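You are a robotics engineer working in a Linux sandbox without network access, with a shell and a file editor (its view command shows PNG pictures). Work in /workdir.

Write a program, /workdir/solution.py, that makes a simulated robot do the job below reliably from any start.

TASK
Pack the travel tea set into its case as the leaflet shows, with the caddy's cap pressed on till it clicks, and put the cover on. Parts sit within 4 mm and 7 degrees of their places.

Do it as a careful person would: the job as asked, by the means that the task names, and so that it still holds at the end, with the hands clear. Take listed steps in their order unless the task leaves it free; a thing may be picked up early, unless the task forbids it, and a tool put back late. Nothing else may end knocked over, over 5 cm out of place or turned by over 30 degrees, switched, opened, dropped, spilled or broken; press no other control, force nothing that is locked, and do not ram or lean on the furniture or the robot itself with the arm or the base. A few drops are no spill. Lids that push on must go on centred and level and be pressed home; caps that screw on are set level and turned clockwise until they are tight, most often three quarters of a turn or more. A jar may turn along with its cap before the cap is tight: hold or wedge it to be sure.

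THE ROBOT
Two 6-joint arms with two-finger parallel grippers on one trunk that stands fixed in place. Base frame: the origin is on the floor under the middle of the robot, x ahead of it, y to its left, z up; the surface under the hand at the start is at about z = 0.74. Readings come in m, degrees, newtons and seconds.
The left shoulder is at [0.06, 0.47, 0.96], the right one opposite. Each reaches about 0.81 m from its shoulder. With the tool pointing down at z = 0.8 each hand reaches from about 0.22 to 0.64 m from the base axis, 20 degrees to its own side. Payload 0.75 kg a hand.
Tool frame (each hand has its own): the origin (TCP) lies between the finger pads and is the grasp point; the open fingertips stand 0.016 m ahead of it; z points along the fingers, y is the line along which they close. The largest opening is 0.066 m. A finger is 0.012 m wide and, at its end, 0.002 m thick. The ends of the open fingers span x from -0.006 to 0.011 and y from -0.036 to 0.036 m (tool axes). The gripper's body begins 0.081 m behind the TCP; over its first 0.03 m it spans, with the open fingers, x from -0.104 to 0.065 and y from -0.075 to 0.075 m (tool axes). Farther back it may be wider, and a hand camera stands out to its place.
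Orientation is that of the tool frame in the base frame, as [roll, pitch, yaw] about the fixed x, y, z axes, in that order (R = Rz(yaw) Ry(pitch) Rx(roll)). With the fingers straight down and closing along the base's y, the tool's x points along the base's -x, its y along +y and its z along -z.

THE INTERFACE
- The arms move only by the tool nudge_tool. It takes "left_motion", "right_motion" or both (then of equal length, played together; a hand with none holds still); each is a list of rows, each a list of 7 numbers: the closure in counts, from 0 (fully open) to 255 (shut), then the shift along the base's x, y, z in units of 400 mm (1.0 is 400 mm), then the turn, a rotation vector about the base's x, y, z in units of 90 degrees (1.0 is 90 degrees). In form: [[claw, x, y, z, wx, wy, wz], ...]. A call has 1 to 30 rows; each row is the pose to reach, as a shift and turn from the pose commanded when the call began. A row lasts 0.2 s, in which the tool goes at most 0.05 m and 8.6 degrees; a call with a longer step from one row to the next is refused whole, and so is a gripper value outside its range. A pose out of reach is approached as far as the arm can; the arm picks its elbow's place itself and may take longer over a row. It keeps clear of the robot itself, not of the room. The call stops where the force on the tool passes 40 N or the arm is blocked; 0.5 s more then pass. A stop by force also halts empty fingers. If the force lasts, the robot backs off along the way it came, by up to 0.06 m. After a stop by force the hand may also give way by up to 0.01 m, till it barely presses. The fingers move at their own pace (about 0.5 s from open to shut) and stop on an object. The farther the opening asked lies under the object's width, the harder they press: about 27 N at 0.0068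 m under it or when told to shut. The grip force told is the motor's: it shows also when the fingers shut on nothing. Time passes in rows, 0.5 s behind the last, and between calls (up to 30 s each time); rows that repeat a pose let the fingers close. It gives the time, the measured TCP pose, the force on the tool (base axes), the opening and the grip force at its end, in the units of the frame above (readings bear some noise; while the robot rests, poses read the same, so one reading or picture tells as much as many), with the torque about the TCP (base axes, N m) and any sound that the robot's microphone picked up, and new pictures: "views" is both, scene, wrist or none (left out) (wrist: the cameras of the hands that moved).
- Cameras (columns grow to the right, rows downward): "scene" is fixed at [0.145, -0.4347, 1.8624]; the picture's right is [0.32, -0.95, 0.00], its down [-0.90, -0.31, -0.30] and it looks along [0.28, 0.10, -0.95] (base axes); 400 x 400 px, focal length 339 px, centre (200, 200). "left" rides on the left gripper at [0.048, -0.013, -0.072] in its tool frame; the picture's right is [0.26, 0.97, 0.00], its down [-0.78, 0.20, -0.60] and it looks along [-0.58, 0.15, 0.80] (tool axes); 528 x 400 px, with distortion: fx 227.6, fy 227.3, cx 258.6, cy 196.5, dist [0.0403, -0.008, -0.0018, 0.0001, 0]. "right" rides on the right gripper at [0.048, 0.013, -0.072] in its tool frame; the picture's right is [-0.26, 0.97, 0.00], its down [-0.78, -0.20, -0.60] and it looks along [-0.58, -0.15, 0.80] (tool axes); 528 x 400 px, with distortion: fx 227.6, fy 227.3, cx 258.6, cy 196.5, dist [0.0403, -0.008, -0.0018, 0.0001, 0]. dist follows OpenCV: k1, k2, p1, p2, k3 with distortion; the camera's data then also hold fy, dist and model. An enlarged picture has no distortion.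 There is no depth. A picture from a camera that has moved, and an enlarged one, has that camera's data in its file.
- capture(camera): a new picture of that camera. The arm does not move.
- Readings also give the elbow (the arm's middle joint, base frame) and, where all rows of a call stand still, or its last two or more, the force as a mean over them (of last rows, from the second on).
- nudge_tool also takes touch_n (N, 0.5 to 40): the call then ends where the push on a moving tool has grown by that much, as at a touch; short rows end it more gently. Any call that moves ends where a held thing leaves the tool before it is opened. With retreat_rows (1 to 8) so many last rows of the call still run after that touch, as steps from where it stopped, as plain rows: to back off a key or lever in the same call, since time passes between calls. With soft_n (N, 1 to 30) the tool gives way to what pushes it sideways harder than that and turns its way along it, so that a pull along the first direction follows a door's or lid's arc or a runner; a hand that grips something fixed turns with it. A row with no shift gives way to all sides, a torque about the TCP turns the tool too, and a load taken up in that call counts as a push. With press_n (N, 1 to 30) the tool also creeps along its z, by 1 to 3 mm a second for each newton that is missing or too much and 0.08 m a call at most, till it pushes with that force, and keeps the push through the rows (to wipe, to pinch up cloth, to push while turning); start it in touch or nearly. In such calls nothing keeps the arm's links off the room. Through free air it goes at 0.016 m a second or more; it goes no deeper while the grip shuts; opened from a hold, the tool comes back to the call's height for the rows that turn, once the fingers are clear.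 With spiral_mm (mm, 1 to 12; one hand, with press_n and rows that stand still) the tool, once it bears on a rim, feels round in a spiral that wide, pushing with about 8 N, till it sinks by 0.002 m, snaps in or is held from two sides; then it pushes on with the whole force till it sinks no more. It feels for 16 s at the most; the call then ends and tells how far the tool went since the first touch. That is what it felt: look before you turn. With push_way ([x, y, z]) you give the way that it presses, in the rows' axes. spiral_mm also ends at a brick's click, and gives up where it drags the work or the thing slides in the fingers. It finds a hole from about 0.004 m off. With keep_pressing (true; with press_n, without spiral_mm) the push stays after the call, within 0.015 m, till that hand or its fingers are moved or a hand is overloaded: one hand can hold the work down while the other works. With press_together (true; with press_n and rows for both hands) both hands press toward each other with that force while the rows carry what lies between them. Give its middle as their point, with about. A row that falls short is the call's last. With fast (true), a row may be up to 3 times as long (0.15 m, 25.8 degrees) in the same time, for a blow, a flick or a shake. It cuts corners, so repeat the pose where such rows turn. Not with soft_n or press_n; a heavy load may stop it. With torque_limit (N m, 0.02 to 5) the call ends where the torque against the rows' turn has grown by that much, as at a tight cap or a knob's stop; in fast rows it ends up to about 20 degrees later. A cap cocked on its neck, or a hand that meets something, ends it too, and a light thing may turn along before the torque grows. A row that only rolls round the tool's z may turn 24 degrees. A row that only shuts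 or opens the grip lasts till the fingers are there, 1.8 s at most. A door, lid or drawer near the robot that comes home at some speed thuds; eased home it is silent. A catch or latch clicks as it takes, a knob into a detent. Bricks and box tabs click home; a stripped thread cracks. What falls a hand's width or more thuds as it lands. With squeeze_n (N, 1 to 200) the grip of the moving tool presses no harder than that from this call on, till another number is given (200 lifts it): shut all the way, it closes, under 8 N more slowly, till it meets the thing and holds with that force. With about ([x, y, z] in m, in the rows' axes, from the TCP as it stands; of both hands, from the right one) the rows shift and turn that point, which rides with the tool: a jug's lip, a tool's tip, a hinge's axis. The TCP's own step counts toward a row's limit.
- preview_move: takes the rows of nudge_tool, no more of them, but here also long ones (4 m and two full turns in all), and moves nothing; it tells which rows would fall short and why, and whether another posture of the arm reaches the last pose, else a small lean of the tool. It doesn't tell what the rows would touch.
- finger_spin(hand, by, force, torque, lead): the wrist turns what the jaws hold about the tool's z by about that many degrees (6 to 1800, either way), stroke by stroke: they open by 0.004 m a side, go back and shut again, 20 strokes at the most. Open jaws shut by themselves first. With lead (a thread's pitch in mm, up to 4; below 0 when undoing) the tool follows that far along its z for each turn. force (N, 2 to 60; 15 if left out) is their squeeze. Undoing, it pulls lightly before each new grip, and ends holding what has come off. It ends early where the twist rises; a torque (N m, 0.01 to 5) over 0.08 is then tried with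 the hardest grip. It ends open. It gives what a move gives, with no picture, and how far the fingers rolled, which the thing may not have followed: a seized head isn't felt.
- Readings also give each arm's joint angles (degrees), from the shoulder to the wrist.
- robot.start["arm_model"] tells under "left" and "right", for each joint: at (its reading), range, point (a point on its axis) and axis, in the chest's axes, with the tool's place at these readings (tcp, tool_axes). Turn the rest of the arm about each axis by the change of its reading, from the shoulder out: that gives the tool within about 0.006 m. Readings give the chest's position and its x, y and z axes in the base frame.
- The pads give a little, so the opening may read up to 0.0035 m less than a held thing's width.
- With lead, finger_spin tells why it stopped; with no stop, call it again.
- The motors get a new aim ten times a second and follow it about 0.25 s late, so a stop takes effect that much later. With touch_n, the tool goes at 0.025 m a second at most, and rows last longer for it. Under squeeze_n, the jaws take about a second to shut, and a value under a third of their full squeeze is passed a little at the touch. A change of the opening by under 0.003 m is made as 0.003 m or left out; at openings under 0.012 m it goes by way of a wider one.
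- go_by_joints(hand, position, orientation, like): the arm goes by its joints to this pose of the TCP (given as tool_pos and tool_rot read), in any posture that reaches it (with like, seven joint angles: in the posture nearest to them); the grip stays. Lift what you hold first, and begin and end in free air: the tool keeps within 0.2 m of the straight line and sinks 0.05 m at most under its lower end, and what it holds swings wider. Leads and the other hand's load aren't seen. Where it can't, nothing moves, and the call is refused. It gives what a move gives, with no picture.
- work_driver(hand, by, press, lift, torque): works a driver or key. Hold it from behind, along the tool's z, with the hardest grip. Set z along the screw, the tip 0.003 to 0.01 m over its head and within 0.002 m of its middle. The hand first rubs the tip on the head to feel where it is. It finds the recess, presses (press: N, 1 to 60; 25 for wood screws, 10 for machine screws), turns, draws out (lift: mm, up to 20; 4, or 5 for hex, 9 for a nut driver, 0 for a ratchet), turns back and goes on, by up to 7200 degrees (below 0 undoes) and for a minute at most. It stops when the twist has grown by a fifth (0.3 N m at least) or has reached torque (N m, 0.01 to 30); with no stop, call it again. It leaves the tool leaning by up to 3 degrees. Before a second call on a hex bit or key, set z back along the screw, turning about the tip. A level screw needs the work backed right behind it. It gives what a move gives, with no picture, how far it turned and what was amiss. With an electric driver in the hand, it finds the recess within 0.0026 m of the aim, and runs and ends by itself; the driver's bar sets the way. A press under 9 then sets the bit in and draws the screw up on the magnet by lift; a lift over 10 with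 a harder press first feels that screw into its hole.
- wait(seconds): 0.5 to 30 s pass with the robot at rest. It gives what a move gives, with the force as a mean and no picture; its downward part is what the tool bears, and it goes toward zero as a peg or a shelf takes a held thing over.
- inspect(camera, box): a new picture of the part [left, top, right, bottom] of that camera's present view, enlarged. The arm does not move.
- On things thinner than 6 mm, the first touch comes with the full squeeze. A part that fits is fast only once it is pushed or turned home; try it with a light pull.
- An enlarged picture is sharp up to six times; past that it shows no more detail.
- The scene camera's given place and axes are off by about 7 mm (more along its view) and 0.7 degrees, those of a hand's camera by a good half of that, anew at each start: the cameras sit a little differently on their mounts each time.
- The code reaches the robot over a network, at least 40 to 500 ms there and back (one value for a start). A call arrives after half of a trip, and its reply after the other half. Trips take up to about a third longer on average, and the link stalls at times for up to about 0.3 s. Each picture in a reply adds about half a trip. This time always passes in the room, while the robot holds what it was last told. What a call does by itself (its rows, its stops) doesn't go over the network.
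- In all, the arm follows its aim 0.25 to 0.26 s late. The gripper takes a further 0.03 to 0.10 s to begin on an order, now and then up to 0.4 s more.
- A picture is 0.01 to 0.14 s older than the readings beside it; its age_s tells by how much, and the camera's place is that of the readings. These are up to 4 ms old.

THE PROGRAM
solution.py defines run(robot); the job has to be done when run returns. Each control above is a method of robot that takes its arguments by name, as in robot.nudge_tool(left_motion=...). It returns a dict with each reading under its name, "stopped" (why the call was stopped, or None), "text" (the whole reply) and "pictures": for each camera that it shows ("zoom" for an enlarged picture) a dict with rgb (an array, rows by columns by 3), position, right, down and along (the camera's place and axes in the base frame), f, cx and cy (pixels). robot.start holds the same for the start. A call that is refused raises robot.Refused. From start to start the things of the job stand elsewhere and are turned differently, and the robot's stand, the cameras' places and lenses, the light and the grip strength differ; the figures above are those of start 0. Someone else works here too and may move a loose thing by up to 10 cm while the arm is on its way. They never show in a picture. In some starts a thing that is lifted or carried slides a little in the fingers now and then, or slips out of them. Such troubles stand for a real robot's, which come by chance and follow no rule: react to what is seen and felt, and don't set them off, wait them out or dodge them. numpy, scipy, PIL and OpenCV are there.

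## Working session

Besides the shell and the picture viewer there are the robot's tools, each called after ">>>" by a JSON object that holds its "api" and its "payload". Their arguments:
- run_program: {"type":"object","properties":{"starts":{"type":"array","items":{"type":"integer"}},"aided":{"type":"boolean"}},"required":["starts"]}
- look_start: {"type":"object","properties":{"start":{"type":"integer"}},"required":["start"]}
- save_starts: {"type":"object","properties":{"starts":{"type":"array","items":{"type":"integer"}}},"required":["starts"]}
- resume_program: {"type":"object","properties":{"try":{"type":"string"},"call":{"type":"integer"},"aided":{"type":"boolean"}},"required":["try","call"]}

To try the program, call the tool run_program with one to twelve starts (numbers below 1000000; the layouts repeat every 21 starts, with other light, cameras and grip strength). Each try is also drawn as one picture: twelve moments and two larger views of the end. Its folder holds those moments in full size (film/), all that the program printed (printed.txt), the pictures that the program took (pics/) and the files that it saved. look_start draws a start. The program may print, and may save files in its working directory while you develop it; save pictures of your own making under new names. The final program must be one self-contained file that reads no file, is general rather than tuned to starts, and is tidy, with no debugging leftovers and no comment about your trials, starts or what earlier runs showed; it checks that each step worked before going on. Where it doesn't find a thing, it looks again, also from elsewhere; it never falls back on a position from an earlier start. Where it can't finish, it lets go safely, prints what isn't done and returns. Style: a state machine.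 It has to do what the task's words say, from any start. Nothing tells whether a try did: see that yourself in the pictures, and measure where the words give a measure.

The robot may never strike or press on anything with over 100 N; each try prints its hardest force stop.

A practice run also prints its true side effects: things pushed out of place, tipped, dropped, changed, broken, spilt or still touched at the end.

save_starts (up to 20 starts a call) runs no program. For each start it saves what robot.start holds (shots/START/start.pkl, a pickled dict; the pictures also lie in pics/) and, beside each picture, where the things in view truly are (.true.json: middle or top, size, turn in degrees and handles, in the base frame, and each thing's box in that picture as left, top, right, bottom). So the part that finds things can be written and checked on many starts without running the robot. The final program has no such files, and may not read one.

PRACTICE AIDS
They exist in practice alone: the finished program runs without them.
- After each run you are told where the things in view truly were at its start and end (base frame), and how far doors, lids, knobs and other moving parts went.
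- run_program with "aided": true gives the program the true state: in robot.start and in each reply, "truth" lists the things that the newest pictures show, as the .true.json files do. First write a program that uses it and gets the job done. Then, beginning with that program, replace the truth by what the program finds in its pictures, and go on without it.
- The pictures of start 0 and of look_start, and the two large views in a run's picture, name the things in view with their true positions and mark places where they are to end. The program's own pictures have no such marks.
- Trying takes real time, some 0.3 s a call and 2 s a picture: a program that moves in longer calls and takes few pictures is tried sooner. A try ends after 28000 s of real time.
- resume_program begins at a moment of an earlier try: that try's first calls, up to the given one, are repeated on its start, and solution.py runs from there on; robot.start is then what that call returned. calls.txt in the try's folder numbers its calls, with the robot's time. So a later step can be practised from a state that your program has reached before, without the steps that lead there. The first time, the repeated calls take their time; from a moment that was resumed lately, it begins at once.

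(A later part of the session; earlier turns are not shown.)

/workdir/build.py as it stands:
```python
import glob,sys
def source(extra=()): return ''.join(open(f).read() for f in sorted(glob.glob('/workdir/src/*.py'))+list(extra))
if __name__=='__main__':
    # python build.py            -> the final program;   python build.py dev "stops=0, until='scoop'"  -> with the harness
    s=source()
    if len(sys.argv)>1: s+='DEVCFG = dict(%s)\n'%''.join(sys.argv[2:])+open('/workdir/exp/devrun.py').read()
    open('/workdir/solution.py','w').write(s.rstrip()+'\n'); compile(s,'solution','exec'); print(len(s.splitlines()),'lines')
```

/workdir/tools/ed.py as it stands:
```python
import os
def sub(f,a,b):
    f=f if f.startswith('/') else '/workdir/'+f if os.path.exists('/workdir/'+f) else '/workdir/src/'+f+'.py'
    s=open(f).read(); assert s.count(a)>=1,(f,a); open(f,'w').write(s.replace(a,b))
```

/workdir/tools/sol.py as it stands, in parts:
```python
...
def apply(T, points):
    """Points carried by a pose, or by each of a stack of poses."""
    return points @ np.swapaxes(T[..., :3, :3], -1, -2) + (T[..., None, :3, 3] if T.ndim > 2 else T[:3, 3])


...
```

>>> {"api": "run_program", "payload": {"starts": [357,368,8,1,3,7,9,11,12,15,18,19], "aided": true}}

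```text
start 357: the program ran to its end; ended at 464 s after 222 calls; force stops 0; side effects: none; picture: runs/041_start357/film.png
truly, at the start (base frame, m): fitted tea case middle [0.482, -0.362, 0.753], turned -105.0 degrees; clay brewing pot middle [0.676, 0.064, 0.763], turned 24.0 degrees; sharing pitcher middle [0.581, 0.1, 0.778], turned -126.0 degrees; sealed travel caddy middle [0.598, -0.131, 0.779], turned 46.0 degrees; tasting cup middle [0.433, -0.103, 0.765], turned 92.0 degrees; tasting cup middle [0.42, 0.062, 0.765], turned -90.0 degrees; tasting cup middle [0.313, -0.139, 0.765], turned -67.0 degrees; tasting cup middle [0.42, -0.03, 0.765], turned -90.0 degrees; steel infuser middle [0.5, -0.122, 0.766], turned -90.0 degrees; clay pot lid middle [0.5, 0.062, 0.761], turned -90.0 degrees; bamboo tea scoop middle [0.323, 0.012, 0.755], turned -25.0 degrees; bamboo case cover middle [0.473, -0.697, 0.8], turned 178.0 degrees; travel caddy cap middle [0.497, -0.012, 0.756], turned -4.0 degrees; tea ware board middle [0.46, -0.03, 0.744], turned -90.0 degrees; checked towel middle [0.394, 0.3, 0.762], its own corners [[0.302, 0.399, 0.771], [0.302, 0.193, 0.774], [0.489, 0.206, 0.746], [0.5, 0.417, 0.746]], 36% lying open; bamboo washing basket middle [0.5, 0.3, 0.777], turned -90.0 degrees
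truly, at the end (base frame, m): fitted tea case middle [0.482, -0.362, 0.753], turned -105.0 degrees; clay brewing pot middle [0.55, -0.288, 0.773], turned 15.0 degrees; sharing pitcher middle [0.425, 0.055, 0.811], turned -37.0 degrees; sealed travel caddy middle [0.598, -0.131, 0.779], turned 45.0 degrees; tasting cup middle [0.433, -0.103, 0.765], turned 92.0 degrees; tasting cup middle [0.428, 0.055, 0.765], turned -81.0 degrees; tasting cup middle [0.313, -0.139, 0.765], turned -67.0 degrees; tasting cup middle [0.422, -0.032, 0.765], turned -89.0 degrees; steel infuser middle [0.55, -0.289, 0.788], turned -100.0 degrees; clay pot lid middle [0.5, 0.062, 0.761], turned -90.0 degrees; bamboo tea scoop middle [0.323, 0.012, 0.755], turned -25.0 degrees; bamboo case cover middle [0.473, -0.697, 0.8], turned 178.0 degrees; travel caddy cap middle [0.497, -0.012, 0.756], turned -4.0 degrees
220 finish infuser w=66.0 f=[ 0.9 -0.2 -5.7]
END calls=223 t=464 cpu=73 wall=517 left: ['scoop', 'green cup', 'blue cup', 'white cup', 'black cup', 'pitcher', 'caddy', 'cap', 'lid', 'cover'] {'pot': 6, 'room': 4, ('search', 'pot'): 6, ('divert', 'pitcher'): 2, ('search', 'blue cup'): 2, ('diver

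start 368: the program ran to its end; ended at 348 s after 160 calls; force stops 0; side effects: none; picture: runs/041_start368/film.png
truly, at the start (base frame, m): fitted tea case middle [0.524, -0.156, 0.753], turned -88.0 degrees; clay brewing pot middle [0.675, 0.198, 0.763], turned -104.0 degrees; sharing pitcher middle [0.638, 0.277, 0.774], turned -85.0 degrees; sealed travel caddy middle [0.58, 0.078, 0.779], turned -90.0 degrees; tasting cup middle [0.411, 0.087, 0.765], turned -85.0 degrees; tasting cup middle [0.42, 0.262, 0.765], turned -90.0 degrees; tasting cup middle [0.307, 0.012, 0.76], turned -14.0 degrees; tasting cup middle [0.42, 0.17, 0.765], turned -90.0 degrees; steel infuser middle [0.49, 0.071, 0.766], turned 167.0 degrees; clay pot lid middle [0.5, 0.262, 0.761], turned -90.0 degrees; bamboo tea scoop middle [0.303, 0.237, 0.755], turned -46.0 degrees; bamboo case cover middle [0.483, -0.489, 0.8], turned -98.0 degrees; travel caddy cap middle [0.5, 0.17, 0.756], turned -90.0 degrees; tea ware board middle [0.46, 0.17, 0.744], turned -90.0 degrees; checked towel middle [0.394, 0.5, 0.762], its own corners [[0.302, 0.599, 0.771], [0.302, 0.393, 0.774], [0.489, 0.406, 0.746], [0.5, 0.617, 0.746]], 36% lying open; bamboo washing basket middle [0.5, 0.5, 0.777], turned -90.0 degrees
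truly, at the end (base frame, m): fitted tea case middle [0.524, -0.156, 0.753], turned -88.0 degrees; clay brewing pot middle [0.566, -0.068, 0.773], turned -140.0 degrees; sharing pitcher middle [0.638, 0.277, 0.774], turned -85.0 degrees; sealed travel caddy middle [0.58, 0.079, 0.779], turned -90.0 degrees; tasting cup middle [0.411, 0.087, 0.765], turned -85.0 degrees; tasting cup middle [0.42, 0.262, 0.765], turned -90.0 degrees; tasting cup middle [0.42, 0.17, 0.765], turned -90.0 degrees; steel infuser middle [0.568, -0.067, 0.788], turned -127.0 degrees; clay pot lid middle [0.5, 0.262, 0.761], turned -90.0 degrees; bamboo tea scoop middle [0.303, 0.237, 0.755], turned -46.0 degrees; bamboo case cover middle [0.483, -0.489, 0.8], turned -98.0 degrees; travel caddy cap middle [0.5, 0.17, 0.756], turned -90.0 degrees; checked towel middle [0.394, 0.5, 0.762], its own corners [[0.302, 0.599, 0.771], [0.302, 0.393, 0.774], [0.489, 0.406, 0.746], [0.5, 0.617, 0.746]], 36% lying open; bamboo washing basket middle [0.5, 0.5, 0.777], turned -90.0 degrees; red t-shirt middle [0.599, 0.507, 0.783], its own corners (two of the hem, then the upper outer ends) [[0.518, 0.519, 0.747], [0.607, 0.534, 0.746], [0.618, 0.407, 0.746], [0.545, 0.583, 0.747]], the middle of its top edge [0.687, 0.447, 0.747], 16% lying open
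157 finish infuser w=65.3 f=[21.   7.6 -5.5]
END calls=161 t=348 cpu=52 wall=427 left: ['scoop', 'green cup', 'blue cup', 'white cup', 'black cup', 'pitcher', 'caddy', 'cap', 'lid', 'cover'] {'blocked': 1, ('search', 'infuser'): 2}

start 8: the program ran to its end; ended at 422 s after 176 calls; force stops 0; side effects: none; picture: runs/041_start8/film.png
truly, at the start (base frame, m): fitted tea case middle [0.504, -0.164, 0.753], turned -90.0 degrees; clay brewing pot middle [0.58, 0.17, 0.771], turned -90.0 degrees; sharing pitcher middle [0.676, 0.252, 0.77], turned 112.0 degrees; sealed travel caddy middle [0.664, 0.147, 0.771], turned -158.0 degrees; tasting cup middle [0.472, 0.076, 0.765], turned -153.0 degrees; tasting cup middle [0.42, 0.262, 0.765], turned -90.0 degrees; tasting cup middle [0.316, 0.102, 0.765], turned -65.0 degrees; tasting cup middle [0.4, 0.193, 0.765], turned -91.0 degrees; steel infuser middle [0.55, 0.078, 0.766], turned -20.0 degrees; clay pot lid middle [0.533, 0.266, 0.761], turned -39.0 degrees; bamboo tea scoop middle [0.34, 0.22, 0.755], turned -90.0 degrees; bamboo case cover middle [0.537, -0.52, 0.8], turned -160.0 degrees; travel caddy cap middle [0.464, 0.157, 0.756], turned 94.0 degrees; tea ware board middle [0.46, 0.17, 0.744], turned -90.0 degrees; checked towel middle [0.394, 0.5, 0.762], its own corners [[0.302, 0.599, 0.771], [0.302, 0.393, 0.774], [0.489, 0.406, 0.746], [0.5, 0.617, 0.746]], 36% lying open; bamboo washing basket middle [0.5, 0.5, 0.777], turned -90.0 degrees
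truly, at the end (base frame, m): fitted tea case middle [0.504, -0.164, 0.753], turned -90.0 degrees; clay brewing pot middle [0.553, -0.076, 0.773], turned 170.0 degrees; sharing pitcher middle [0.676, 0.252, 0.77], turned 112.0 degrees; sealed travel caddy middle [0.664, 0.147, 0.771], turned -158.0 degrees; tasting cup middle [0.472, 0.076, 0.765], turned -153.0 degrees; tasting cup middle [0.42, 0.262, 0.765], turned -90.0 degrees; tasting cup middle [0.316, 0.102, 0.765], turned -65.0 degrees; tasting cup middle [0.4, 0.193, 0.765], turned -91.0 degrees; steel infuser middle [0.554, -0.076, 0.788], turned 40.0 degrees; clay pot lid middle [0.533, 0.266, 0.761], turned -39.0 degrees; bamboo tea scoop middle [0.34, 0.22, 0.755], turned -90.0 degrees; bamboo case cover middle [0.537, -0.52, 0.8], turned -160.0 degrees; travel caddy cap middle [0.464, 0.157, 0.756], turned 94.0 degrees; checked towel middle [0.394, 0.5, 0.762], its own corners [[0.302, 0.599, 0.771], [0.302, 0.393, 0.774], [0.489, 0.406, 0.746], [0.5, 0.617, 0.746]], 36% lying open; bamboo washing basket middle [0.5, 0.5, 0.777], turned -90.0 degrees
173 finish infuser w=65.8 f=[ 14.3 -11.9  -5.6]
END calls=177 t=422 cpu=63 wall=484 left: ['scoop', 'green cup', 'blue cup', 'white cup', 'black cup', 'pitcher', 'caddy', 'cap', 'lid', 'cover'] {'pot': 3, 'blocked': 2, ('search', 'pot'): 2, ('search', 'infuser'): 2}

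start 1: the program ran to its end; ended at 289 s after 139 calls; force stops 0; side effects: none; picture: runs/041_start1/film.png
truly, at the start (base frame, m): fitted tea case middle [0.495, -0.157, 0.753], turned -91.0 degrees; clay brewing pot middle [0.678, 0.139, 0.763], turned 75.0 degrees; sharing pitcher middle [0.58, 0.262, 0.778], turned -90.0 degrees; sealed travel caddy middle [0.675, 0.254, 0.771], turned 175.0 degrees; tasting cup middle [0.348, 0.188, 0.765], turned 116.0 degrees; tasting cup middle [0.42, 0.262, 0.765], turned -90.0 degrees; tasting cup middle [0.343, 0.006, 0.76], turned -150.0 degrees; tasting cup middle [0.499, 0.198, 0.765], turned -89.0 degrees; steel infuser middle [0.5, 0.078, 0.766], turned -90.0 degrees; clay pot lid middle [0.5, 0.262, 0.761], turned -90.0 degrees; bamboo tea scoop middle [0.314, 0.113, 0.755], turned 13.0 degrees; bamboo case cover middle [0.44, -0.528, 0.8], turned -120.0 degrees; travel caddy cap middle [0.564, 0.177, 0.756], turned 79.0 degrees; tea ware board middle [0.46, 0.17, 0.744], turned -90.0 degrees
truly, at the end (base frame, m): fitted tea case middle [0.495, -0.157, 0.753], turned -91.0 degrees; clay brewing pot middle [0.543, -0.07, 0.773], turned 36.0 degrees; sharing pitcher middle [0.58, 0.262, 0.778], turned -90.0 degrees; tasting cup middle [0.348, 0.188, 0.765], turned 116.0 degrees; tasting cup middle [0.42, 0.262, 0.765], turned -90.0 degrees; tasting cup middle [0.343, 0.006, 0.76], turned -150.0 degrees; tasting cup middle [0.499, 0.198, 0.765], turned -89.0 degrees; steel infuser middle [0.543, -0.07, 0.788], turned 120.0 degrees; clay pot lid middle [0.5, 0.262, 0.761], turned -90.0 degrees; bamboo tea scoop middle [0.314, 0.113, 0.755], turned 13.0 degrees; bamboo case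 cover middle [0.44, -0.528, 0.8], turned -120.0 degrees; checked towel middle [0.394, 0.5, 0.762], its own corners [[0.302, 0.599, 0.771], [0.302, 0.393, 0.774], [0.489, 0.406, 0.746], [0.5, 0.617, 0.746]], 36% lying open; bamboo washing basket middle [0.5, 0.5, 0.777], turned -90.0 degrees; red t-shirt middle [0.599, 0.508, 0.783], its own corners (two of the hem, then the upper outer ends) [[0.518, 0.519, 0.747], [0.607, 0.534, 0.746], [0.618, 0.407, 0.746], [0.545, 0.583, 0.747]], the middle of its top edge [0.687, 0.447, 0.747], 16% lying open
137 finish infuser w=65.8 f=[ 11.1 -13.   -5.2]
END calls=140 t=289 cpu=46 wall=385 left: ['scoop', 'green cup', 'blue cup', 'white cup', 'black cup', 'pitcher', 'caddy', 'cap', 'lid', 'cover'] {'blocked': 1, ('search', 'infuser'): 2}

start 3: the program ran to its end; ended at 407 s after 190 calls; force stops 0; side effects: none; picture: runs/041_start3/film.png
truly, at the start (base frame, m): fitted tea case middle [0.567, -0.213, 0.753], turned -89.0 degrees; clay brewing pot middle [0.64, 0.062, 0.771], turned -141.0 degrees; sharing pitcher middle [0.63, 0.212, 0.778], turned -90.0 degrees; sealed travel caddy middle [0.724, 0.216, 0.771], turned -85.0 degrees; tasting cup middle [0.47, 0.028, 0.765], turned -90.0 degrees; tasting cup middle [0.47, 0.212, 0.765], turned -90.0 degrees; tasting cup middle [0.388, -0.034, 0.761], turned -163.0 degrees; tasting cup middle [0.48, 0.11, 0.765], turned -72.0 degrees; steel infuser middle [0.55, 0.028, 0.766], turned -90.0 degrees; clay pot lid middle [0.55, 0.212, 0.761], turned -90.0 degrees; bamboo tea scoop middle [0.412, 0.133, 0.755], turned -91.0 degrees; bamboo case cover middle [0.492, -0.561, 0.8], turned 129.0 degrees; travel caddy cap middle [0.55, 0.12,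 0.756], turned -90.0 degrees; tea ware board middle [0.51, 0.12, 0.744], turned -90.0 degrees; checked towel middle [0.444, 0.45, 0.762], its own corners [[0.352, 0.549, 0.771], [0.352, 0.343, 0.774], [0.539, 0.356, 0.746], [0.55, 0.567, 0.746]], 36% lying open
truly, at the end (base frame, m): fitted tea case middle [0.567, -0.213, 0.753], turned -89.0 degrees; clay brewing pot middle [0.613, -0.123, 0.773], turned -98.0 degrees; sharing pitcher middle [0.63, 0.212, 0.778], turned -90.0 degrees; sealed travel caddy middle [0.724, 0.216, 0.771], turned -85.0 degrees; tasting cup middle [0.473, 0.025, 0.765], turned -90.0 degrees; tasting cup middle [0.47, 0.212, 0.765], turned -90.0 degrees; tasting cup middle [0.388, -0.034, 0.761], turned -163.0 degrees; tasting cup middle [0.48, 0.11, 0.765], turned -72.0 degrees; steel infuser middle [0.613, -0.124, 0.788], turned -112.0 degrees; clay pot lid middle [0.55, 0.212, 0.761], turned -90.0 degrees; bamboo tea scoop middle [0.412, 0.133, 0.755], turned -91.0 degrees; bamboo case cover middle [0.492, -0.561, 0.8], turned 129.0 degrees; travel caddy cap middle [0.55, 0.12, 0.756], turned -90.0 degrees; checked towel middle [0.444, 0.45, 0.762], its own corners [[0.352, 0.549, 0.771], [0.352, 0.343, 0.774], [0.539, 0.356, 0.746], [0.55, 0.567, 0.746]], 36% lying open
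188 finish infuser w=65.5 f=[21.3  8.9 -3.6]
END calls=191 t=407 cpu=65 wall=495 left: ['scoop', 'green cup', 'blue cup', 'white cup', 'black cup', 'pitcher', 'caddy', 'cap', 'lid', 'cover'] {('divert', 'pot'): 1, 'infuser': 3, 'blocked': 1, ('search', 'infuser'): 2}

start 7: the program ran to its end; ended at 328 s after 154 calls; force stops 0; side effects: none; picture: runs/041_start7/film.png
truly, at the start (base frame, m): fitted tea case middle [0.475, -0.103, 0.753], turned 171.0 degrees; clay brewing pot middle [0.58, 0.27, 0.771], turned -90.0 degrees; sharing pitcher middle [0.679, 0.386, 0.77], turned -147.0 degrees; sealed travel caddy middle [0.58, 0.178, 0.779], turned -90.0 degrees; tasting cup middle [0.501, 0.146, 0.765], turned 47.0 degrees; tasting cup middle [0.42, 0.362, 0.765], turned -90.0 degrees; tasting cup middle [0.582, 0.11, 0.757], turned -107.0 degrees; tasting cup middle [0.392, 0.294, 0.765], turned 103.0 degrees; steel infuser middle [0.671, 0.292, 0.758], turned -163.0 degrees; clay pot lid middle [0.494, 0.337, 0.761], turned 145.0 degrees; bamboo tea scoop middle [0.34, 0.32, 0.755], turned -90.0 degrees; bamboo case cover middle [0.475, -0.451, 0.8], turned -117.0 degrees; travel caddy cap middle [0.508, 0.227, 0.756], turned -98.0 degrees; tea ware board middle [0.46, 0.27, 0.744], turned -90.0 degrees
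truly, at the end (base frame, m): fitted tea case middle [0.475, -0.103, 0.753], turned 171.0 degrees; clay brewing pot middle [0.553, -0.162, 0.773], turned -124.0 degrees; sharing pitcher middle [0.679, 0.386, 0.77], turned -147.0 degrees; sealed travel caddy middle [0.58, 0.178, 0.779], turned -90.0 degrees; tasting cup middle [0.501, 0.146, 0.765], turned 47.0 degrees; tasting cup middle [0.42, 0.362, 0.765], turned -90.0 degrees; tasting cup middle [0.582, 0.11, 0.757], turned -107.0 degrees; tasting cup middle [0.392, 0.294, 0.765], turned 103.0 degrees; steel infuser middle [0.554, -0.164, 0.788], turned 159.0 degrees; clay pot lid middle [0.494, 0.337, 0.761], turned 145.0 degrees; bamboo tea scoop middle [0.34, 0.32, 0.755], turned -90.0 degrees; bamboo case cover middle [0.475, -0.451, 0.8], turned -117.0 degrees; travel caddy cap middle [0.508, 0.228, 0.756], turned -98.0 degrees; checked towel middle [0.394, 0.6, 0.762], its own corners [[0.302, 0.699, 0.771], [0.302, 0.493, 0.774], [0.489, 0.506, 0.746], [0.5, 0.717, 0.746]], 36% lying open; bamboo washing basket middle [0.5, 0.6, 0.777], turned -90.0 degrees; red t-shirt middle [0.599, 0.607, 0.783], its own corners (two of the hem, then the upper outer ends) [[0.518, 0.619, 0.747], [0.607, 0.634, 0.746], [0.618, 0.507, 0.746], [0.545, 0.683, 0.747]], the middle of its top edge [0.687, 0.547, 0.747], 16% lying open
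152 finish infuser w=65.8 f=[11.4  7.5 -3.9]
END calls=155 t=328 cpu=32 wall=372 left: ['scoop', 'green cup', 'blue cup', 'white cup', 'black cup', 'pitcher', 'caddy', 'cap', 'lid', 'cover'] {'blocked': 1, ('search', 'infuser'): 2}

start 9: the program ran to its end; ended at 323 s after 175 calls; force stops 0; side effects: none; picture: runs/041_start9/film.png
truly, at the start (base frame, m): fitted tea case middle [0.474, -0.21, 0.753], turned 76.0 degrees; clay brewing pot middle [0.58, 0.17, 0.771], turned -90.0 degrees; sharing pitcher middle [0.678, 0.205, 0.77], turned -24.0 degrees; sealed travel caddy middle [0.601, 0.093, 0.779], turned -128.0 degrees; tasting cup middle [0.42, 0.078, 0.765], turned -90.0 degrees; tasting cup middle [0.392, 0.244, 0.765], turned -59.0 degrees; tasting cup middle [0.348, 0.117, 0.765], turned -92.0 degrees; tasting cup middle [0.573, 0.261, 0.765], turned 8.0 degrees; steel infuser middle [0.499, 0.1, 0.766], turned -15.0 degrees; clay pot lid middle [0.5, 0.262, 0.761], turned -90.0 degrees; bamboo tea scoop middle [0.31, 0.233, 0.755], turned 111.0 degrees; bamboo case cover middle [0.482, -0.553, 0.8], turned 17.0 degrees; travel caddy cap middle [0.5, 0.17, 0.756], turned -90.0 degrees; tea ware board middle [0.46, 0.17, 0.744], turned -90.0 degrees; checked towel middle [0.394, 0.5, 0.762], its own corners [[0.302, 0.599, 0.771], [0.302, 0.393, 0.774], [0.489, 0.406, 0.746], [0.5, 0.617, 0.746]], 36% lying open
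truly, at the end (base frame, m): fitted tea case middle [0.474, -0.21, 0.753], turned 76.0 degrees; clay brewing pot middle [0.406, -0.282, 0.773], turned -153.0 degrees; sharing pitcher middle [0.678, 0.205, 0.77], turned -24.0 degrees; sealed travel caddy middle [0.601, 0.093, 0.779], turned -128.0 degrees; tasting cup middle [0.42, 0.078, 0.765], turned -90.0 degrees; tasting cup middle [0.392, 0.244, 0.765], turned -60.0 degrees; tasting cup middle [0.348, 0.117, 0.765], turned -93.0 degrees; tasting cup middle [0.573, 0.261, 0.765], turned 8.0 degrees; steel infuser middle [0.407, -0.283, 0.788], turned -176.0 degrees; clay pot lid middle [0.5, 0.262, 0.761], turned -90.0 degrees; bamboo tea scoop middle [0.31, 0.233, 0.755], turned 111.0 degrees; bamboo case cover middle [0.518, -0.507, 0.8], turned 15.0 degrees; travel caddy cap middle [0.5, 0.17, 0.756], turned -90.0 degrees; checked towel middle [0.394, 0.5, 0.762], its own corners [[0.302, 0.599, 0.771], [0.302, 0.393, 0.774], [0.489, 0.406, 0.746], [0.5, 0.617, 0.746]], 36% lying open; bamboo washing basket middle [0.5, 0.5, 0.777], turned -90.0 degrees
173 finish infuser w=65.6 f=[-0.8 -0.3 -6.3]
END calls=176 t=323 cpu=34 wall=384 left: ['scoop', 'green cup', 'blue cup', 'white cup', 'black cup', 'pitcher', 'caddy', 'cap', 'lid', 'cover'] {'infuser': 3, 'blocked': 1, ('search', 'infuser'): 2}

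start 11: the program ran to its end; ended at 620 s after 262 calls; force stops 0; side effects: none; picture: runs/041_start11/film.png
truly, at the start (base frame, m): fitted tea case middle [0.524, -0.156, 0.753], turned -88.0 degrees; clay brewing pot middle [0.675, 0.198, 0.763], turned -104.0 degrees; sharing pitcher middle [0.638, 0.277, 0.774], turned -85.0 degrees; sealed travel caddy middle [0.58, 0.078, 0.779], turned -90.0 degrees; tasting cup middle [0.411, 0.087, 0.765], turned -85.0 degrees; tasting cup middle [0.42, 0.262, 0.765], turned -90.0 degrees; tasting cup middle [0.307, 0.012, 0.76], turned -14.0 degrees; tasting cup middle [0.42, 0.17, 0.765], turned -90.0 degrees; steel infuser middle [0.49, 0.071, 0.766], turned 167.0 degrees; clay pot lid middle [0.5, 0.262, 0.761], turned -90.0 degrees; bamboo tea scoop middle [0.303, 0.237, 0.755], turned -46.0 degrees; bamboo case cover middle [0.483, -0.489, 0.8], turned -98.0 degrees; travel caddy cap middle [0.5, 0.17, 0.756], turned -90.0 degrees; tea ware board middle [0.46, 0.17, 0.744], turned -90.0 degrees; checked towel middle [0.394, 0.5, 0.762], its own corners [[0.302, 0.599, 0.771], [0.302, 0.393, 0.774], [0.489, 0.406, 0.746], [0.5, 0.617, 0.746]], 36% lying open
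truly, at the end (base frame, m): fitted tea case middle [0.524, -0.156, 0.753], turned -88.0 degrees; clay brewing pot middle [0.569, -0.068, 0.773], turned -152.0 degrees; sharing pitcher middle [0.638, 0.277, 0.774], turned -85.0 degrees; sealed travel caddy middle [0.58, 0.078, 0.779], turned -90.0 degrees; tasting cup middle [0.411, 0.087, 0.765], turned -85.0 degrees; tasting cup middle [0.42, 0.262, 0.765], turned -90.0 degrees; tasting cup middle [0.307, 0.012, 0.76], turned -14.0 degrees; tasting cup middle [0.42, 0.17, 0.765], turned -90.0 degrees; steel infuser middle [0.568, -0.068, 0.788], turned -84.0 degrees; clay pot lid middle [0.5, 0.262, 0.761], turned -90.0 degrees; bamboo tea scoop middle [0.303, 0.237, 0.755], turned -47.0 degrees; bamboo case cover middle [0.483, -0.489, 0.8], turned -98.0 degrees; travel caddy cap middle [0.5, 0.17, 0.756], turned -90.0 degrees; checked towel middle [0.394, 0.5, 0.762], its own corners [[0.302, 0.599, 0.771], [0.302, 0.393, 0.774], [0.489, 0.406, 0.746], [0.5, 0.617, 0.746]], 36% lying open; bamboo washing basket middle [0.5, 0.5, 0.777], turned -90.0 degrees
260 finish infuser w=65.8 f=[15.1 10.1 -2.6]
END calls=263 t=620 cpu=149 wall=705 left: ['scoop', 'green cup', 'blue cup', 'white cup', 'black cup', 'pitcher', 'caddy', 'cap', 'lid', 'cover'] {'infuser': 6, 'blocked': 1, ('search', 'infuser'): 4, 'room': 1}

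start 12: the program ran to its end; ended at 578 s after 214 calls; force stops 0; side effects: none; picture: runs/041_start12/film.png
truly, at the start (base frame, m): fitted tea case middle [0.502, -0.188, 0.753], turned -80.0 degrees; clay brewing pot middle [0.677, 0.17, 0.763], turned -9.0 degrees; sharing pitcher middle [0.567, 0.306, 0.778], turned 4.0 degrees; sealed travel caddy middle [0.67, 0.294, 0.771], turned 111.0 degrees; tasting cup middle [0.388, 0.087, 0.765], turned 179.0 degrees; tasting cup middle [0.482, 0.251, 0.765], turned -7.0 degrees; tasting cup middle [0.274, 0.043, 0.76], turned 64.0 degrees; tasting cup middle [0.393, 0.17, 0.765], turned 177.0 degrees; steel infuser middle [0.501, 0.079, 0.766], turned -89.0 degrees; clay pot lid middle [0.573, 0.229, 0.761], turned 91.0 degrees; bamboo tea scoop middle [0.341, 0.177, 0.755], turned -86.0 degrees; bamboo case cover middle [0.435, -0.522, 0.8], turned -151.0 degrees; travel caddy cap middle [0.519, 0.152, 0.756], turned -126.0 degrees; tea ware board middle [0.46, 0.17, 0.744], turned -89.0 degrees
truly, at the end (base frame, m): fitted tea case middle [0.502, -0.188, 0.753], turned -80.0 degrees; clay brewing pot middle [0.533, -0.094, 0.773], turned -76.0 degrees; sharing pitcher middle [0.567, 0.306, 0.778], turned 4.0 degrees; sealed travel caddy middle [0.67, 0.294, 0.771], turned 111.0 degrees; tasting cup middle [0.388, 0.087, 0.765], turned 179.0 degrees; tasting cup middle [0.482, 0.251, 0.765], turned -7.0 degrees; tasting cup middle [0.274, 0.043, 0.76], turned 64.0 degrees; tasting cup middle [0.393, 0.17, 0.765], turned 177.0 degrees; steel infuser middle [0.535, -0.094, 0.788], turned -125.0 degrees; clay pot lid middle [0.573, 0.229, 0.761], turned 91.0 degrees; bamboo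 tea scoop middle [0.341, 0.177, 0.755], turned -86.0 degrees; bamboo case cover middle [0.435, -0.522, 0.8], turned -151.0 degrees; travel caddy cap middle [0.519, 0.152, 0.756], turned -126.0 degrees; checked towel middle [0.394, 0.5, 0.762], its own corners [[0.302, 0.599, 0.771], [0.302, 0.393, 0.774], [0.489, 0.406, 0.746], [0.5, 0.617, 0.746]], 36% lying open; bamboo washing basket middle [0.5, 0.5, 0.777], turned -90.0 degrees
212 finish infuser w=66.1 f=[-1.7 -1.2 -4.9]
END calls=215 t=578 cpu=127 wall=645 left: ['scoop', 'green cup', 'blue cup', 'white cup', 'black cup', 'pitcher', 'caddy', 'cap', 'lid', 'cover'] {'pot': 3, ('search', 'pot'): 2, 'infuser': 5, 'blocked': 1, ('search', 'infuser'): 4, 'room': 1}

start 15: the program ran to its end; ended at 419 s after 185 calls; force stops 0; side effects: none; picture: runs/041_start15/film.png
truly, at the start (base frame, m): fitted tea case middle [0.491, -0.148, 0.753], turned -85.0 degrees; clay brewing pot middle [0.677, 0.278, 0.763], turned -23.0 degrees; sharing pitcher middle [0.58, 0.262, 0.778], turned -90.0 degrees; sealed travel caddy middle [0.654, 0.199, 0.771], turned 0.0 degrees; tasting cup middle [0.42, 0.078, 0.765], turned -90.0 degrees; tasting cup middle [0.389, 0.245, 0.765], turned -173.0 degrees; tasting cup middle [0.347, 0.06, 0.765], turned 132.0 degrees; tasting cup middle [0.465, 0.175, 0.765], turned 50.0 degrees; steel infuser middle [0.5, 0.078, 0.766], turned -90.0 degrees; clay pot lid middle [0.5, 0.262, 0.761], turned -90.0 degrees; bamboo tea scoop middle [0.308, 0.245, 0.755], turned 108.0 degrees; bamboo case cover middle [0.498, -0.524, 0.8], turned -95.0 degrees; travel caddy cap middle [0.574, 0.141, 0.756], turned -177.0 degrees; tea ware board middle [0.46, 0.17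, 0.744], turned -90.0 degrees; checked towel middle [0.394, 0.5, 0.762], its own corners [[0.302, 0.599, 0.771], [0.302, 0.393, 0.774], [0.489, 0.406, 0.746], [0.5, 0.617, 0.746]], 36% lying open; bamboo washing basket middle [0.5, 0.5, 0.777], turned -90.0 degrees
truly, at the end (base frame, m): fitted tea case middle [0.491, -0.148, 0.753], turned -85.0 degrees; clay brewing pot middle [0.531, -0.054, 0.773], turned -85.0 degrees; sharing pitcher middle [0.58, 0.262, 0.778], turned -90.0 degrees; sealed travel caddy middle [0.654, 0.199, 0.771], turned 0.0 degrees; tasting cup middle [0.42, 0.078, 0.765], turned -90.0 degrees; tasting cup middle [0.389, 0.245, 0.765], turned -173.0 degrees; tasting cup middle [0.347, 0.06, 0.765], turned 132.0 degrees; tasting cup middle [0.465, 0.175, 0.765], turned 50.0 degrees; steel infuser middle [0.529, -0.054, 0.788], turned 121.0 degrees; clay pot lid middle [0.5, 0.262, 0.761], turned -90.0 degrees; bamboo tea scoop middle [0.308, 0.245, 0.755], turned 108.0 degrees; bamboo case cover middle [0.498, -0.524, 0.8], turned -95.0 degrees; travel caddy cap middle [0.575, 0.145, 0.756], turned -174.0 degrees; checked towel middle [0.394, 0.5, 0.762], its own corners [[0.302, 0.599, 0.771], [0.302, 0.393, 0.774], [0.489, 0.406, 0.746], [0.5, 0.617, 0.746]], 36% lying open; bamboo washing basket middle [0.5, 0.5, 0.777], turned -90.0 degrees
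183 finish infuser w=65.9 f=[11.4 18.  -4.9]
END calls=186 t=418 cpu=62 wall=462 left: ['scoop', 'green cup', 'blue cup', 'white cup', 'black cup', 'pitcher', 'caddy', 'cap', 'lid', 'cover'] {'infuser': 3, 'blocked': 1, ('search', 'infuser'): 2}

start 18: the program ran to its end; ended at 346 s after 161 calls; force stops 0; side effects: none; picture: runs/041_start18/film.png
truly, at the start (base frame, m): fitted tea case middle [0.49, -0.145, 0.753], turned -90.0 degrees; clay brewing pot middle [0.58, 0.17, 0.771], turned -90.0 degrees; sharing pitcher middle [0.635, 0.265, 0.775], turned -158.0 degrees; sealed travel caddy middle [0.672, 0.162, 0.771], turned 58.0 degrees; tasting cup middle [0.324, -0.004, 0.757], turned 51.0 degrees; tasting cup middle [0.42, 0.262, 0.765], turned -90.0 degrees; tasting cup middle [0.387, 0.076, 0.765], turned 16.0 degrees; tasting cup middle [0.397, 0.174, 0.765], turned 107.0 degrees; steel infuser middle [0.492, 0.092, 0.766], turned 120.0 degrees; clay pot lid middle [0.497, 0.245, 0.761], turned 28.0 degrees; bamboo tea scoop middle [0.303, 0.199, 0.755], turned 42.0 degrees; bamboo case cover middle [0.456, -0.489, 0.8], turned -47.0 degrees; travel caddy cap middle [0.5, 0.17, 0.756], turned -90.0 degrees; tea ware board middle [0.46, 0.17, 0.744], turned -90.0 degrees; bamboo washing basket middle [0.5, 0.5, 0.777], turned -90.0 degrees; checked towel middle [0.394, 0.5, 0.762], its own corners [[0.302, 0.599, 0.771], [0.302, 0.393, 0.774], [0.489, 0.406, 0.746], [0.5, 0.617, 0.746]], 36% lying open
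truly, at the end (base frame, m): fitted tea case middle [0.49, -0.145, 0.753], turned -90.0 degrees; clay brewing pot middle [0.537, -0.057, 0.773], turned -138.0 degrees; sharing pitcher middle [0.635, 0.265, 0.775], turned -158.0 degrees; sealed travel caddy middle [0.672, 0.162, 0.771], turned 58.0 degrees; tasting cup middle [0.324, -0.004, 0.757], turned 51.0 degrees; tasting cup middle [0.42, 0.262, 0.765], turned -90.0 degrees; tasting cup middle [0.387, 0.076, 0.765], turned 16.0 degrees; tasting cup middle [0.397, 0.174, 0.765], turned 107.0 degrees; steel infuser middle [0.537, -0.055, 0.788], turned 125.0 degrees; clay pot lid middle [0.497, 0.245, 0.761], turned 28.0 degrees; bamboo tea scoop middle [0.303, 0.199, 0.755], turned 42.0 degrees; bamboo case cover middle [0.456, -0.489, 0.8], turned -47.0 degrees; travel caddy cap middle [0.5, 0.17, 0.756], turned -90.0 degrees; checked towel middle [0.394, 0.5, 0.762], its own corners [[0.302, 0.599, 0.771], [0.302, 0.393, 0.774], [0.489, 0.406, 0.746], [0.5, 0.617, 0.746]], 36% lying open; bamboo washing basket middle [0.5, 0.5, 0.777], turned -90.0 degrees
159 finish infuser w=65.9 f=[ 9.7 17.  -4.8]
END calls=162 t=346 cpu=61 wall=410 left: ['scoop', 'green cup', 'blue cup', 'white cup', 'black cup', 'pitcher', 'caddy', 'cap', 'lid', 'cover'] {'infuser': 3, 'blocked': 1, ('search', 'infuser'): 2}

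start 19: the program ran to its end; ended at 333 s after 165 calls; force stops 0; side effects: none; picture: runs/041_start19/film.png
truly, at the start (base frame, m): fitted tea case middle [0.473, -0.21, 0.753], turned -85.0 degrees; clay brewing pot middle [0.67, 0.235, 0.763], turned 29.0 degrees; sharing pitcher middle [0.583, 0.3, 0.778], turned 4.0 degrees; sealed travel caddy middle [0.675, 0.13, 0.771], turned 142.0 degrees; tasting cup middle [0.386, 0.091, 0.765], turned -125.0 degrees; tasting cup middle [0.42, 0.262, 0.765], turned -90.0 degrees; tasting cup middle [0.328, 0.01, 0.757], turned 70.0 degrees; tasting cup middle [0.427, 0.181, 0.765], turned 57.0 degrees; steel infuser middle [0.5, 0.078, 0.766], turned -90.0 degrees; clay pot lid middle [0.5, 0.262, 0.761], turned -90.0 degrees; bamboo tea scoop middle [0.289, 0.191, 0.752], turned -103.0 degrees; bamboo case cover middle [0.527, -0.551, 0.8], turned 16.0 degrees; travel caddy cap middle [0.506, 0.152, 0.756], turned 131.0 degrees; tea ware board middle [0.46, 0.17, 0.744], turned -90.0 degrees
truly, at the end (base frame, m): fitted tea case middle [0.473, -0.21, 0.753], turned -85.0 degrees; clay brewing pot middle [0.511, -0.117, 0.773], turned -66.0 degrees; sharing pitcher middle [0.583, 0.3, 0.778], turned 4.0 degrees; sealed travel caddy middle [0.675, 0.13, 0.771], turned 142.0 degrees; tasting cup middle [0.386, 0.091, 0.765], turned -125.0 degrees; tasting cup middle [0.42, 0.262, 0.765], turned -90.0 degrees; tasting cup middle [0.328, 0.01, 0.757], turned 70.0 degrees; tasting cup middle [0.427, 0.181, 0.765], turned 57.0 degrees; steel infuser middle [0.511, -0.117, 0.788], turned -160.0 degrees; clay pot lid middle [0.5, 0.262, 0.761], turned -90.0 degrees; bamboo tea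 scoop middle [0.289, 0.191, 0.752], turned -103.0 degrees; bamboo case cover middle [0.527, -0.551, 0.8], turned 16.0 degrees; travel caddy cap middle [0.506, 0.152, 0.756], turned 131.0 degrees; checked towel middle [0.394, 0.5, 0.762], its own corners [[0.302, 0.599, 0.771], [0.302, 0.393, 0.774], [0.489, 0.406, 0.746], [0.5, 0.617, 0.746]], 36% lying open; bamboo washing basket middle [0.5, 0.5, 0.777], turned -90.0 degrees
163 finish infuser w=65.9 f=[-2.6 -1.6 -4.5]
END calls=166 t=333 cpu=36 wall=391 left: ['scoop', 'green cup', 'blue cup', 'white cup', 'black cup', 'pitcher', 'caddy', 'cap', 'lid', 'cover'] {'blocked': 1, ('search', 'infuser'): 2}
```

```bash
cd /workdir; grep -h DROP runs/041_*/trace.txt | cut -c1-150; grep -v -E 'TEXT' runs/041_start357/trace.txt | cut -c1-190 | grep -v 'LOST {.pot.}  *$' | head -110
```

```text
   DROP 92 infuser way let go at [0.512, 0.034, 0.866] tilt 59 -> [([0.469, 0.01, 0.765], 81)]
   DROP 116 infuser way let go at [0.557, -0.053, 0.86] tilt 59 -> [([0.446, 0.05, 0.766], 180)]
   DROP 131 infuser lift let go at [0.502, 0.076, 0.856] tilt 52 -> [([0.583, 0.108, 0.773], 81)]
   DROP 112 infuser lift let go at [0.501, 0.077, 0.86] tilt 56 -> [([0.574, 0.092, 0.773], 81)]
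   DROP 91 infuser lift let go at [0.493, 0.093, 0.857] tilt 45 -> [([0.522, 0.066, 0.773], 81)]
   DROP 116 infuser way let go at [0.51, -0.005, 0.87] tilt 59 -> [([0.458, -0.001, 0.765], 81)]
   DROP 117 infuser lift let go at [0.56, 0.035, 0.856] tilt 43 -> [([0.531, 0.063, 0.773], 81)]
   DROP 180 infuser lift let go at [0.511, -0.124, 0.857] tilt 58 -> [([0.518, -0.118, 0.766], 0)]
   DROP 110 infuser lift let go at [0.488, 0.071, 0.871] tilt 60 -> [([0.534, 0.052, 0.773], 81)]
   DROP 113 infuser way let go at [0.49, 0.197, 0.855] tilt 39 -> [([0.459, 0.04, 0.758], 0)]
   DROP 132 infuser lift let go at [0.551, 0.077, 0.858] tilt 52 -> [([0.518, 0.052, 0.773], 81)]
   DROP 111 infuser lift let go at [0.498, 0.102, 0.857] tilt 45 -> [([0.502, 0.099, 0.766], 0)]
0 survey None w=66.0 f=[-0.7  2.3 -0.5]
37 make_room pot w=66.0 f=[9.8 7.7 1.2]
37 search pot w=66.0 f=[9.8 7.7 1.2]
42 make_room pot w=66.0 f=[-16.   10.4  -1.7]
== pitcher left cost 5.8 tilt 18/18 [0.43, 0.06, 0.748] t=116 cpu=28 wall=190
   look 45: 5 seen | pitcher 0.92 [ 8.7 -5.5 -0.6] tilt 0/0 
   look 47: 5 seen | pitcher 0.92 [ 8.6 -5.7 -0.6] tilt 0/0 
49 withdraw pitcher w=66.0 f=[1.1 0.8 3.7]
   look 51: 5 seen | pitcher 0.92 [ 8.2 -4.5 -0.6] tilt 0/0 
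51 make_room pot w=66.0 f=[ 15.9 -10.2  -2.2]
51 search pot w=66.0 f=[ 15.9 -10.2  -2.2]
53 make_room pot w=66.0 f=[ 20.  -11.9   0.3]
== pitcher left cost 6.3 tilt 18/18 [0.43, 0.06, 0.748] t=137 cpu=34 wall=213
   look 56: 4 seen | pitcher 0.94 [ 8.2 -4.5 -0.7] tilt 0/0 
   look 58: 4 seen | pitcher 0.92 [ 8.  -4.6 -0.6] tilt 0/0 
61 carry pitcher w=51.8 f=[-9.6  6.6  2.6]
   look 63: 2 seen  | held 0.92 [ 8.4 -4.4 -0.3] tilt 0/0 grip [-0.4 -0.1  0.5 -0.5  0.2 -0. ]
65 line_up pitcher w=51.8 f=[ 10.9 -11.5  -3.4]
   look 66: 5 seen  | held 0.89 [ 7.6 -1.6  2. ] tilt 0/0 grip [-0.5 -0.1  0.5 -0.7  0.1 -0.1]
The pitcher has slid in the fingers.
   look 68: 5 seen LOST {'blue cup'}  | held 0.89 [ 7.8 -1.8  1.2] tilt 10/10 grip [  3.2   0.1   1.4   0.3 -13.3  -0.1]
68 carry pitcher w=51.8 f=[-4.1  5.3 18.6]
   look 70: 5 seen LOST {'blue cup'}  | held 0.87 [ 7.9 -1.4  1.8] tilt 11/11 grip [ 0.1  0.  -0.   0.2 -0.5 -0. ]
71 line_up pitcher w=51.8 f=[ 7.8 -8.3 -4.3]
   look 72: 5 seen LOST {'blue cup'}  | held 0.79 [ 8.1 -1.6  1.5] tilt 0/0 grip [ 0.1  0.  -0.2  0.2 -0.6 -0. ]
The pitcher has slid in the fingers.
   look 74: 4 seen LOST {'blue cup'}  | held 0.82 [ 6.8 -1.   2. ] tilt 8/8 grip [  2.6   0.3   1.4   1.8 -11.2  -0. ]
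74 carry pitcher w=51.8 f=[-4.6  5.9 21.3]
   look 76: 6 seen LOST {'blue cup'}  | held 0.80 [ 8.4 -1.5  1. ] tilt 9/8 grip [ 0.5 -0.  -1.3  0.1 -1.4  0. ]
77 line_up pitcher w=51.8 f=[ 1.2 -2.8  2.6]
   look 78: 3 seen LOST {'blue cup'}  | held 0.69 [ 7.9 -0.9  0.7] tilt 1/0 grip [ 0.2  0.3 -0.5  0.7 -0.5 -0.1]
   look 80: 3 seen LOST {'blue cup'}  | held 0.73 [ 7.4 -1.8  0.7] tilt 2/2 grip [ 0.1  0.6  0.1  1.7 -0.  -0.2]
80 set_down pitcher w=51.8 f=[-8.9  9.1 21.2]
      81 miss [ 3.7 -6.1 25.2] f [-1.2 -6.1 22.8] gap 32.5
81 release pitcher w=52.1 f=[-1.2 -6.1 22.8]
   look 85: 3 seen LOST {'blue cup'} | pitcher 0.95 [ 6.4 -2.3  1.3] tilt 9/10 
85 search blue cup w=64.2 f=[ 0.5 -2.5 -5.8]
   look 88: 6 seen LOST {'blue cup'}  
   look 90: 5 seen LOST {'blue cup'}  
   look 92: 5 seen LOST {'blue cup'}  
== pot left cost 24.8 tilt 53/52 [0.43, -0.03, 0.748] t=214 cpu=41 wall=301
   look 95: 2 seen | pot 0.98 [ 7.9 -4.1 -0.4] tilt 0/0 
   look 97: 1 seen | pot 0.86 [ 8.  -3.8 -0.4] tilt 0/0 
100 carry pot w=58.0 f=[-13.    8.9   4.2]
   look 102: 1 seen  | held 0.87 [ 9.4 -3.7 -0.1] tilt 3/3 grip [-1.7  1.1 -3.7  4.3 -1.3 -1. ]
103 line_up pot w=56.7 f=[ 1.4 -3.6  2.2]
   look 104: 5 seen  | held 0.83 [ 6.8 -0.5  1.1] tilt 0/1 grip [-1.8  1.2 -3.7  4.4 -1.1 -1. ]
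   look 106: 7 seen  | held 0.89 [6.4 0.1 1.3] tilt 2/2 grip [-0.4  1.9 -2.5  7.1 -4.4 -1.8]
106 carry pot w=56.4 f=[-5.8 11.4 14.4]
   look 108: 6 seen  | held 0.90 [ 6.6 -0.6  1.2] tilt 1/2 grip [-0.1 -0.   0.1 -0.1  0.  -0. ]
109 line_up pot w=56.4 f=[-2.1  5.5  0.9]
   look 110: 6 seen  | held 0.88 [7.2 0.1 1.5] tilt 0/1 grip [ 0.  0.  0.  0. -0. -0.]
   look 112: 6 seen  | held 0.82 [6.2 0.2 2. ] tilt 2/1 grip [ 0.1  0.3  0.9  0.7  0.3 -0.2]
112 set_down pot w=56.4 f=[-6.7 11.9 14. ]
      113 miss [ 7.  -6.1 29.1] f [ 0.  -4.7 17.7] gap 37.1
113 release pot w=56.7 f=[ 0.  -4.7 17.7]
   look 117: 7 seen | pot UNSEEN [ 7.2 -0.5  1. ] tilt 3/0 
117 search pot w=66.0 f=[  6.1 -16.8  -6.2]
   look 122: 7 seen LOST {'black cup', 'pot'}  
   look 124: 8 seen LOST {'black cup', 'pot'}  
   look 126: 9 seen LOST {'black cup', 'pot'}  
126 search black cup w=66.0 f=[-4.8 -5.3  0.2]
   look 129: 8 seen LOST {'black cup'}  
   look 131: 8 seen LOST {'black cup'}  
   look 133: 10 seen LOST {'black cup'}  
== pot right cost -0.8 tilt 0/0 seat t=311 cpu=65 wall=410
   look 136: 8 seen | pot 0.96 [ 9.6 -1.1  1.5] tilt 0/0 
   look 138: 6 seen | pot 0.93 [ 9.6 -1.1  1.4] tilt 0/0 
142 carry pot w=58.3 f=[-2.8 -2.9  4.4]
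   look 144: 6 seen  | held 0.89 [10.8 -1.1  0.6] tilt 1/1 grip [-0.5  0.2 -0.6  0.2  0.2  0. ]
146 line_up pot w=58.3 f=[14.2  6.3 -3.2]
   look 147: 2 seen | case 0.95 [ 6.3 -2.4 -0.6] tilt 0/0 yaw -0.3 | held 0.90 [ 8.3 -3.1 -1. ] tilt 1/0 grip [-0.5  0.1 -0.7 -0.1  0.1  0. ]
   look 149: 2 seen | case 0.91 [ 6.3 -2.5 -0.6] tilt 0/0 yaw -0.2 | held 0.81 [ 9.1 -3.   0.3] tilt 0/0 grip [-0.6  0.1 -0.6 -0.4 -0.1 -0. ]
   look 151: 2 seen | case 0.89 [ 6.7 -2.3 -0.6] tilt 0/0 yaw -0.2 | held 0.94 [ 8.3 -2.3 -0.3] tilt 0/1 grip [-0.6  0.  -0.6 -0.3  0.  -0. ]
151 insert pot w=58.3 f=[1.4 1.2 1.8]
      152 miss [1.3 0.8 0.8] f [-12.4  -4.    1.5] gap 20.4
      153 miss [ 0.5  0.4 -0.1] f [12.5  4.7 -3.4] gap 19.5
      154 miss [ 0.3  0.4 -1.5] f [-1.5  0.9  3. ] gap 7.5
      155 miss [0.8 0.5 2.3] f [2.1 0.9 6.8] gap 0.4
   look 156: 2 seen  | held 0.93 [ 9.  -3.1  0.1] tilt 0/1 grip [-0.5  0.  -0.6 -0.3 -0.3  0. ]
156 release pot w=58.3 f=[2.1 0.9 6.8]
   look 160: 2 seen | pot 1.00 [ 8. -3.  0.] tilt 0/0 
160 accept pot w=66.0 f=[10.6  3.2 -3.6]
160 preview infuser w=66.0 f=[10.6  3.2 -3.6]
   look 163: 2 seen | case 0.94 [ 6.2 -2.2 -0.5] tilt 0/0 yaw -0.2 
   look 164: 3 seen | pot 0.97 [ 7.7 -2.7 -0.5] tilt 0/0 
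== infuser right cost 0.0 tilt 0/0 seat t=367 cpu=68 wall=452
   look 167: 5 seen | infuser 0.94 [ 9.4 -2.6  0.2] tilt 0/0 
   look 169: 5 seen | infuser 0.95 [ 9.3 -2.7  0.2] tilt 0/0 
174 carry infuser w=52.7 f=[-2.7 -2.   0.8]
   look 176: 5 seen  | held 0.88 [10.1 -2.7 -1.2] tilt 0/0 grip [-0.3  0.1 -0.7  0.1 -0.  -0.1]
   DROP 180 infuser lift let go at [0.511, -0.124, 0.857] tilt 58 -> [([0.518, -0.118, 0.766], 0)]
   BLOCKED 180 ('injected',) ['<module>', 'run', 'run_', 'step', 'carry']
Held up: injected
180 recover infuser w=65.7 f=[1.3 1.3 3.8]
The infuser has slipped out of the fingers.
181 search infuser w=0.0 f=[ 0.3 -1.8  3.4]
   look 184: 6 seen LOST {'infuser'}  
   look 186: 7 seen LOST {'infuser'}  
   look 188: 7 seen LOST {'infuser'}  
188 preview infuser w=65.7 f=[-12.5  -7.2  -1.5]
   look 191: 2 seen | case 0.91 [ 6.4 -2.2 -0.3] tilt 0/0 yaw -0.2 
   look 192: 3 seen | pot 0.97 [ 7.8 -2.8 -0.1] tilt 0/0 
== infuser right cost 0.2 tilt 0/0 seat t=418 cpu=71 wall=483
   look 195: 5 seen | infuser 0.87 [10.  -2.4  0.3] tilt 0/0 
   look 197: 5 seen | infuser 0.91 [ 9.8 -2.4  0.3] tilt 0/0 
202 carry infuser w=53.0 f=[-3.3 -3.6  2.4]
   look 204: 3 seen  | held 0.91 [ 9.9 -1.9 -1.1] tilt 0/0 grip [ 0.1  0.1  1.6  0.2  0.1 -0.1]
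205 line_up infuser w=53.0 f=[ 4.8  2.4 -4. ]
   look 206: 3 seen | case 0.90 [ 6.3 -2.1 -0.3] tilt 0/0 yaw -0.2 | held 0.93 [ 8.2 -2.4 -0.6] tilt 0/0 grip [ 0.   0.2  1.6  0.3  0.1 -0.1]
```

```bash
cd /workdir/tools; cat > e3.py <<'EOF'
from ed import sub
sub('g_plan','''    foot = apply(spots, shape.patches[-1][0] * [1, 1, 0])
''','''    foot = apply(spots, np.r_[shape.patches[-1][0], [shape.middle]] * [1, 1, 0])
''')
EOF
python e3.py; cd ..; python build.py dev 'steps=[["pitcher","pot"],["infuser"],["lid"]], drop=["pot","lid"], modes=["lift","lift","way","goal"], tilt=(35,60), cpu=700, wall=1500, blocked=8, stops=3'
```

```text
2209 lines
```

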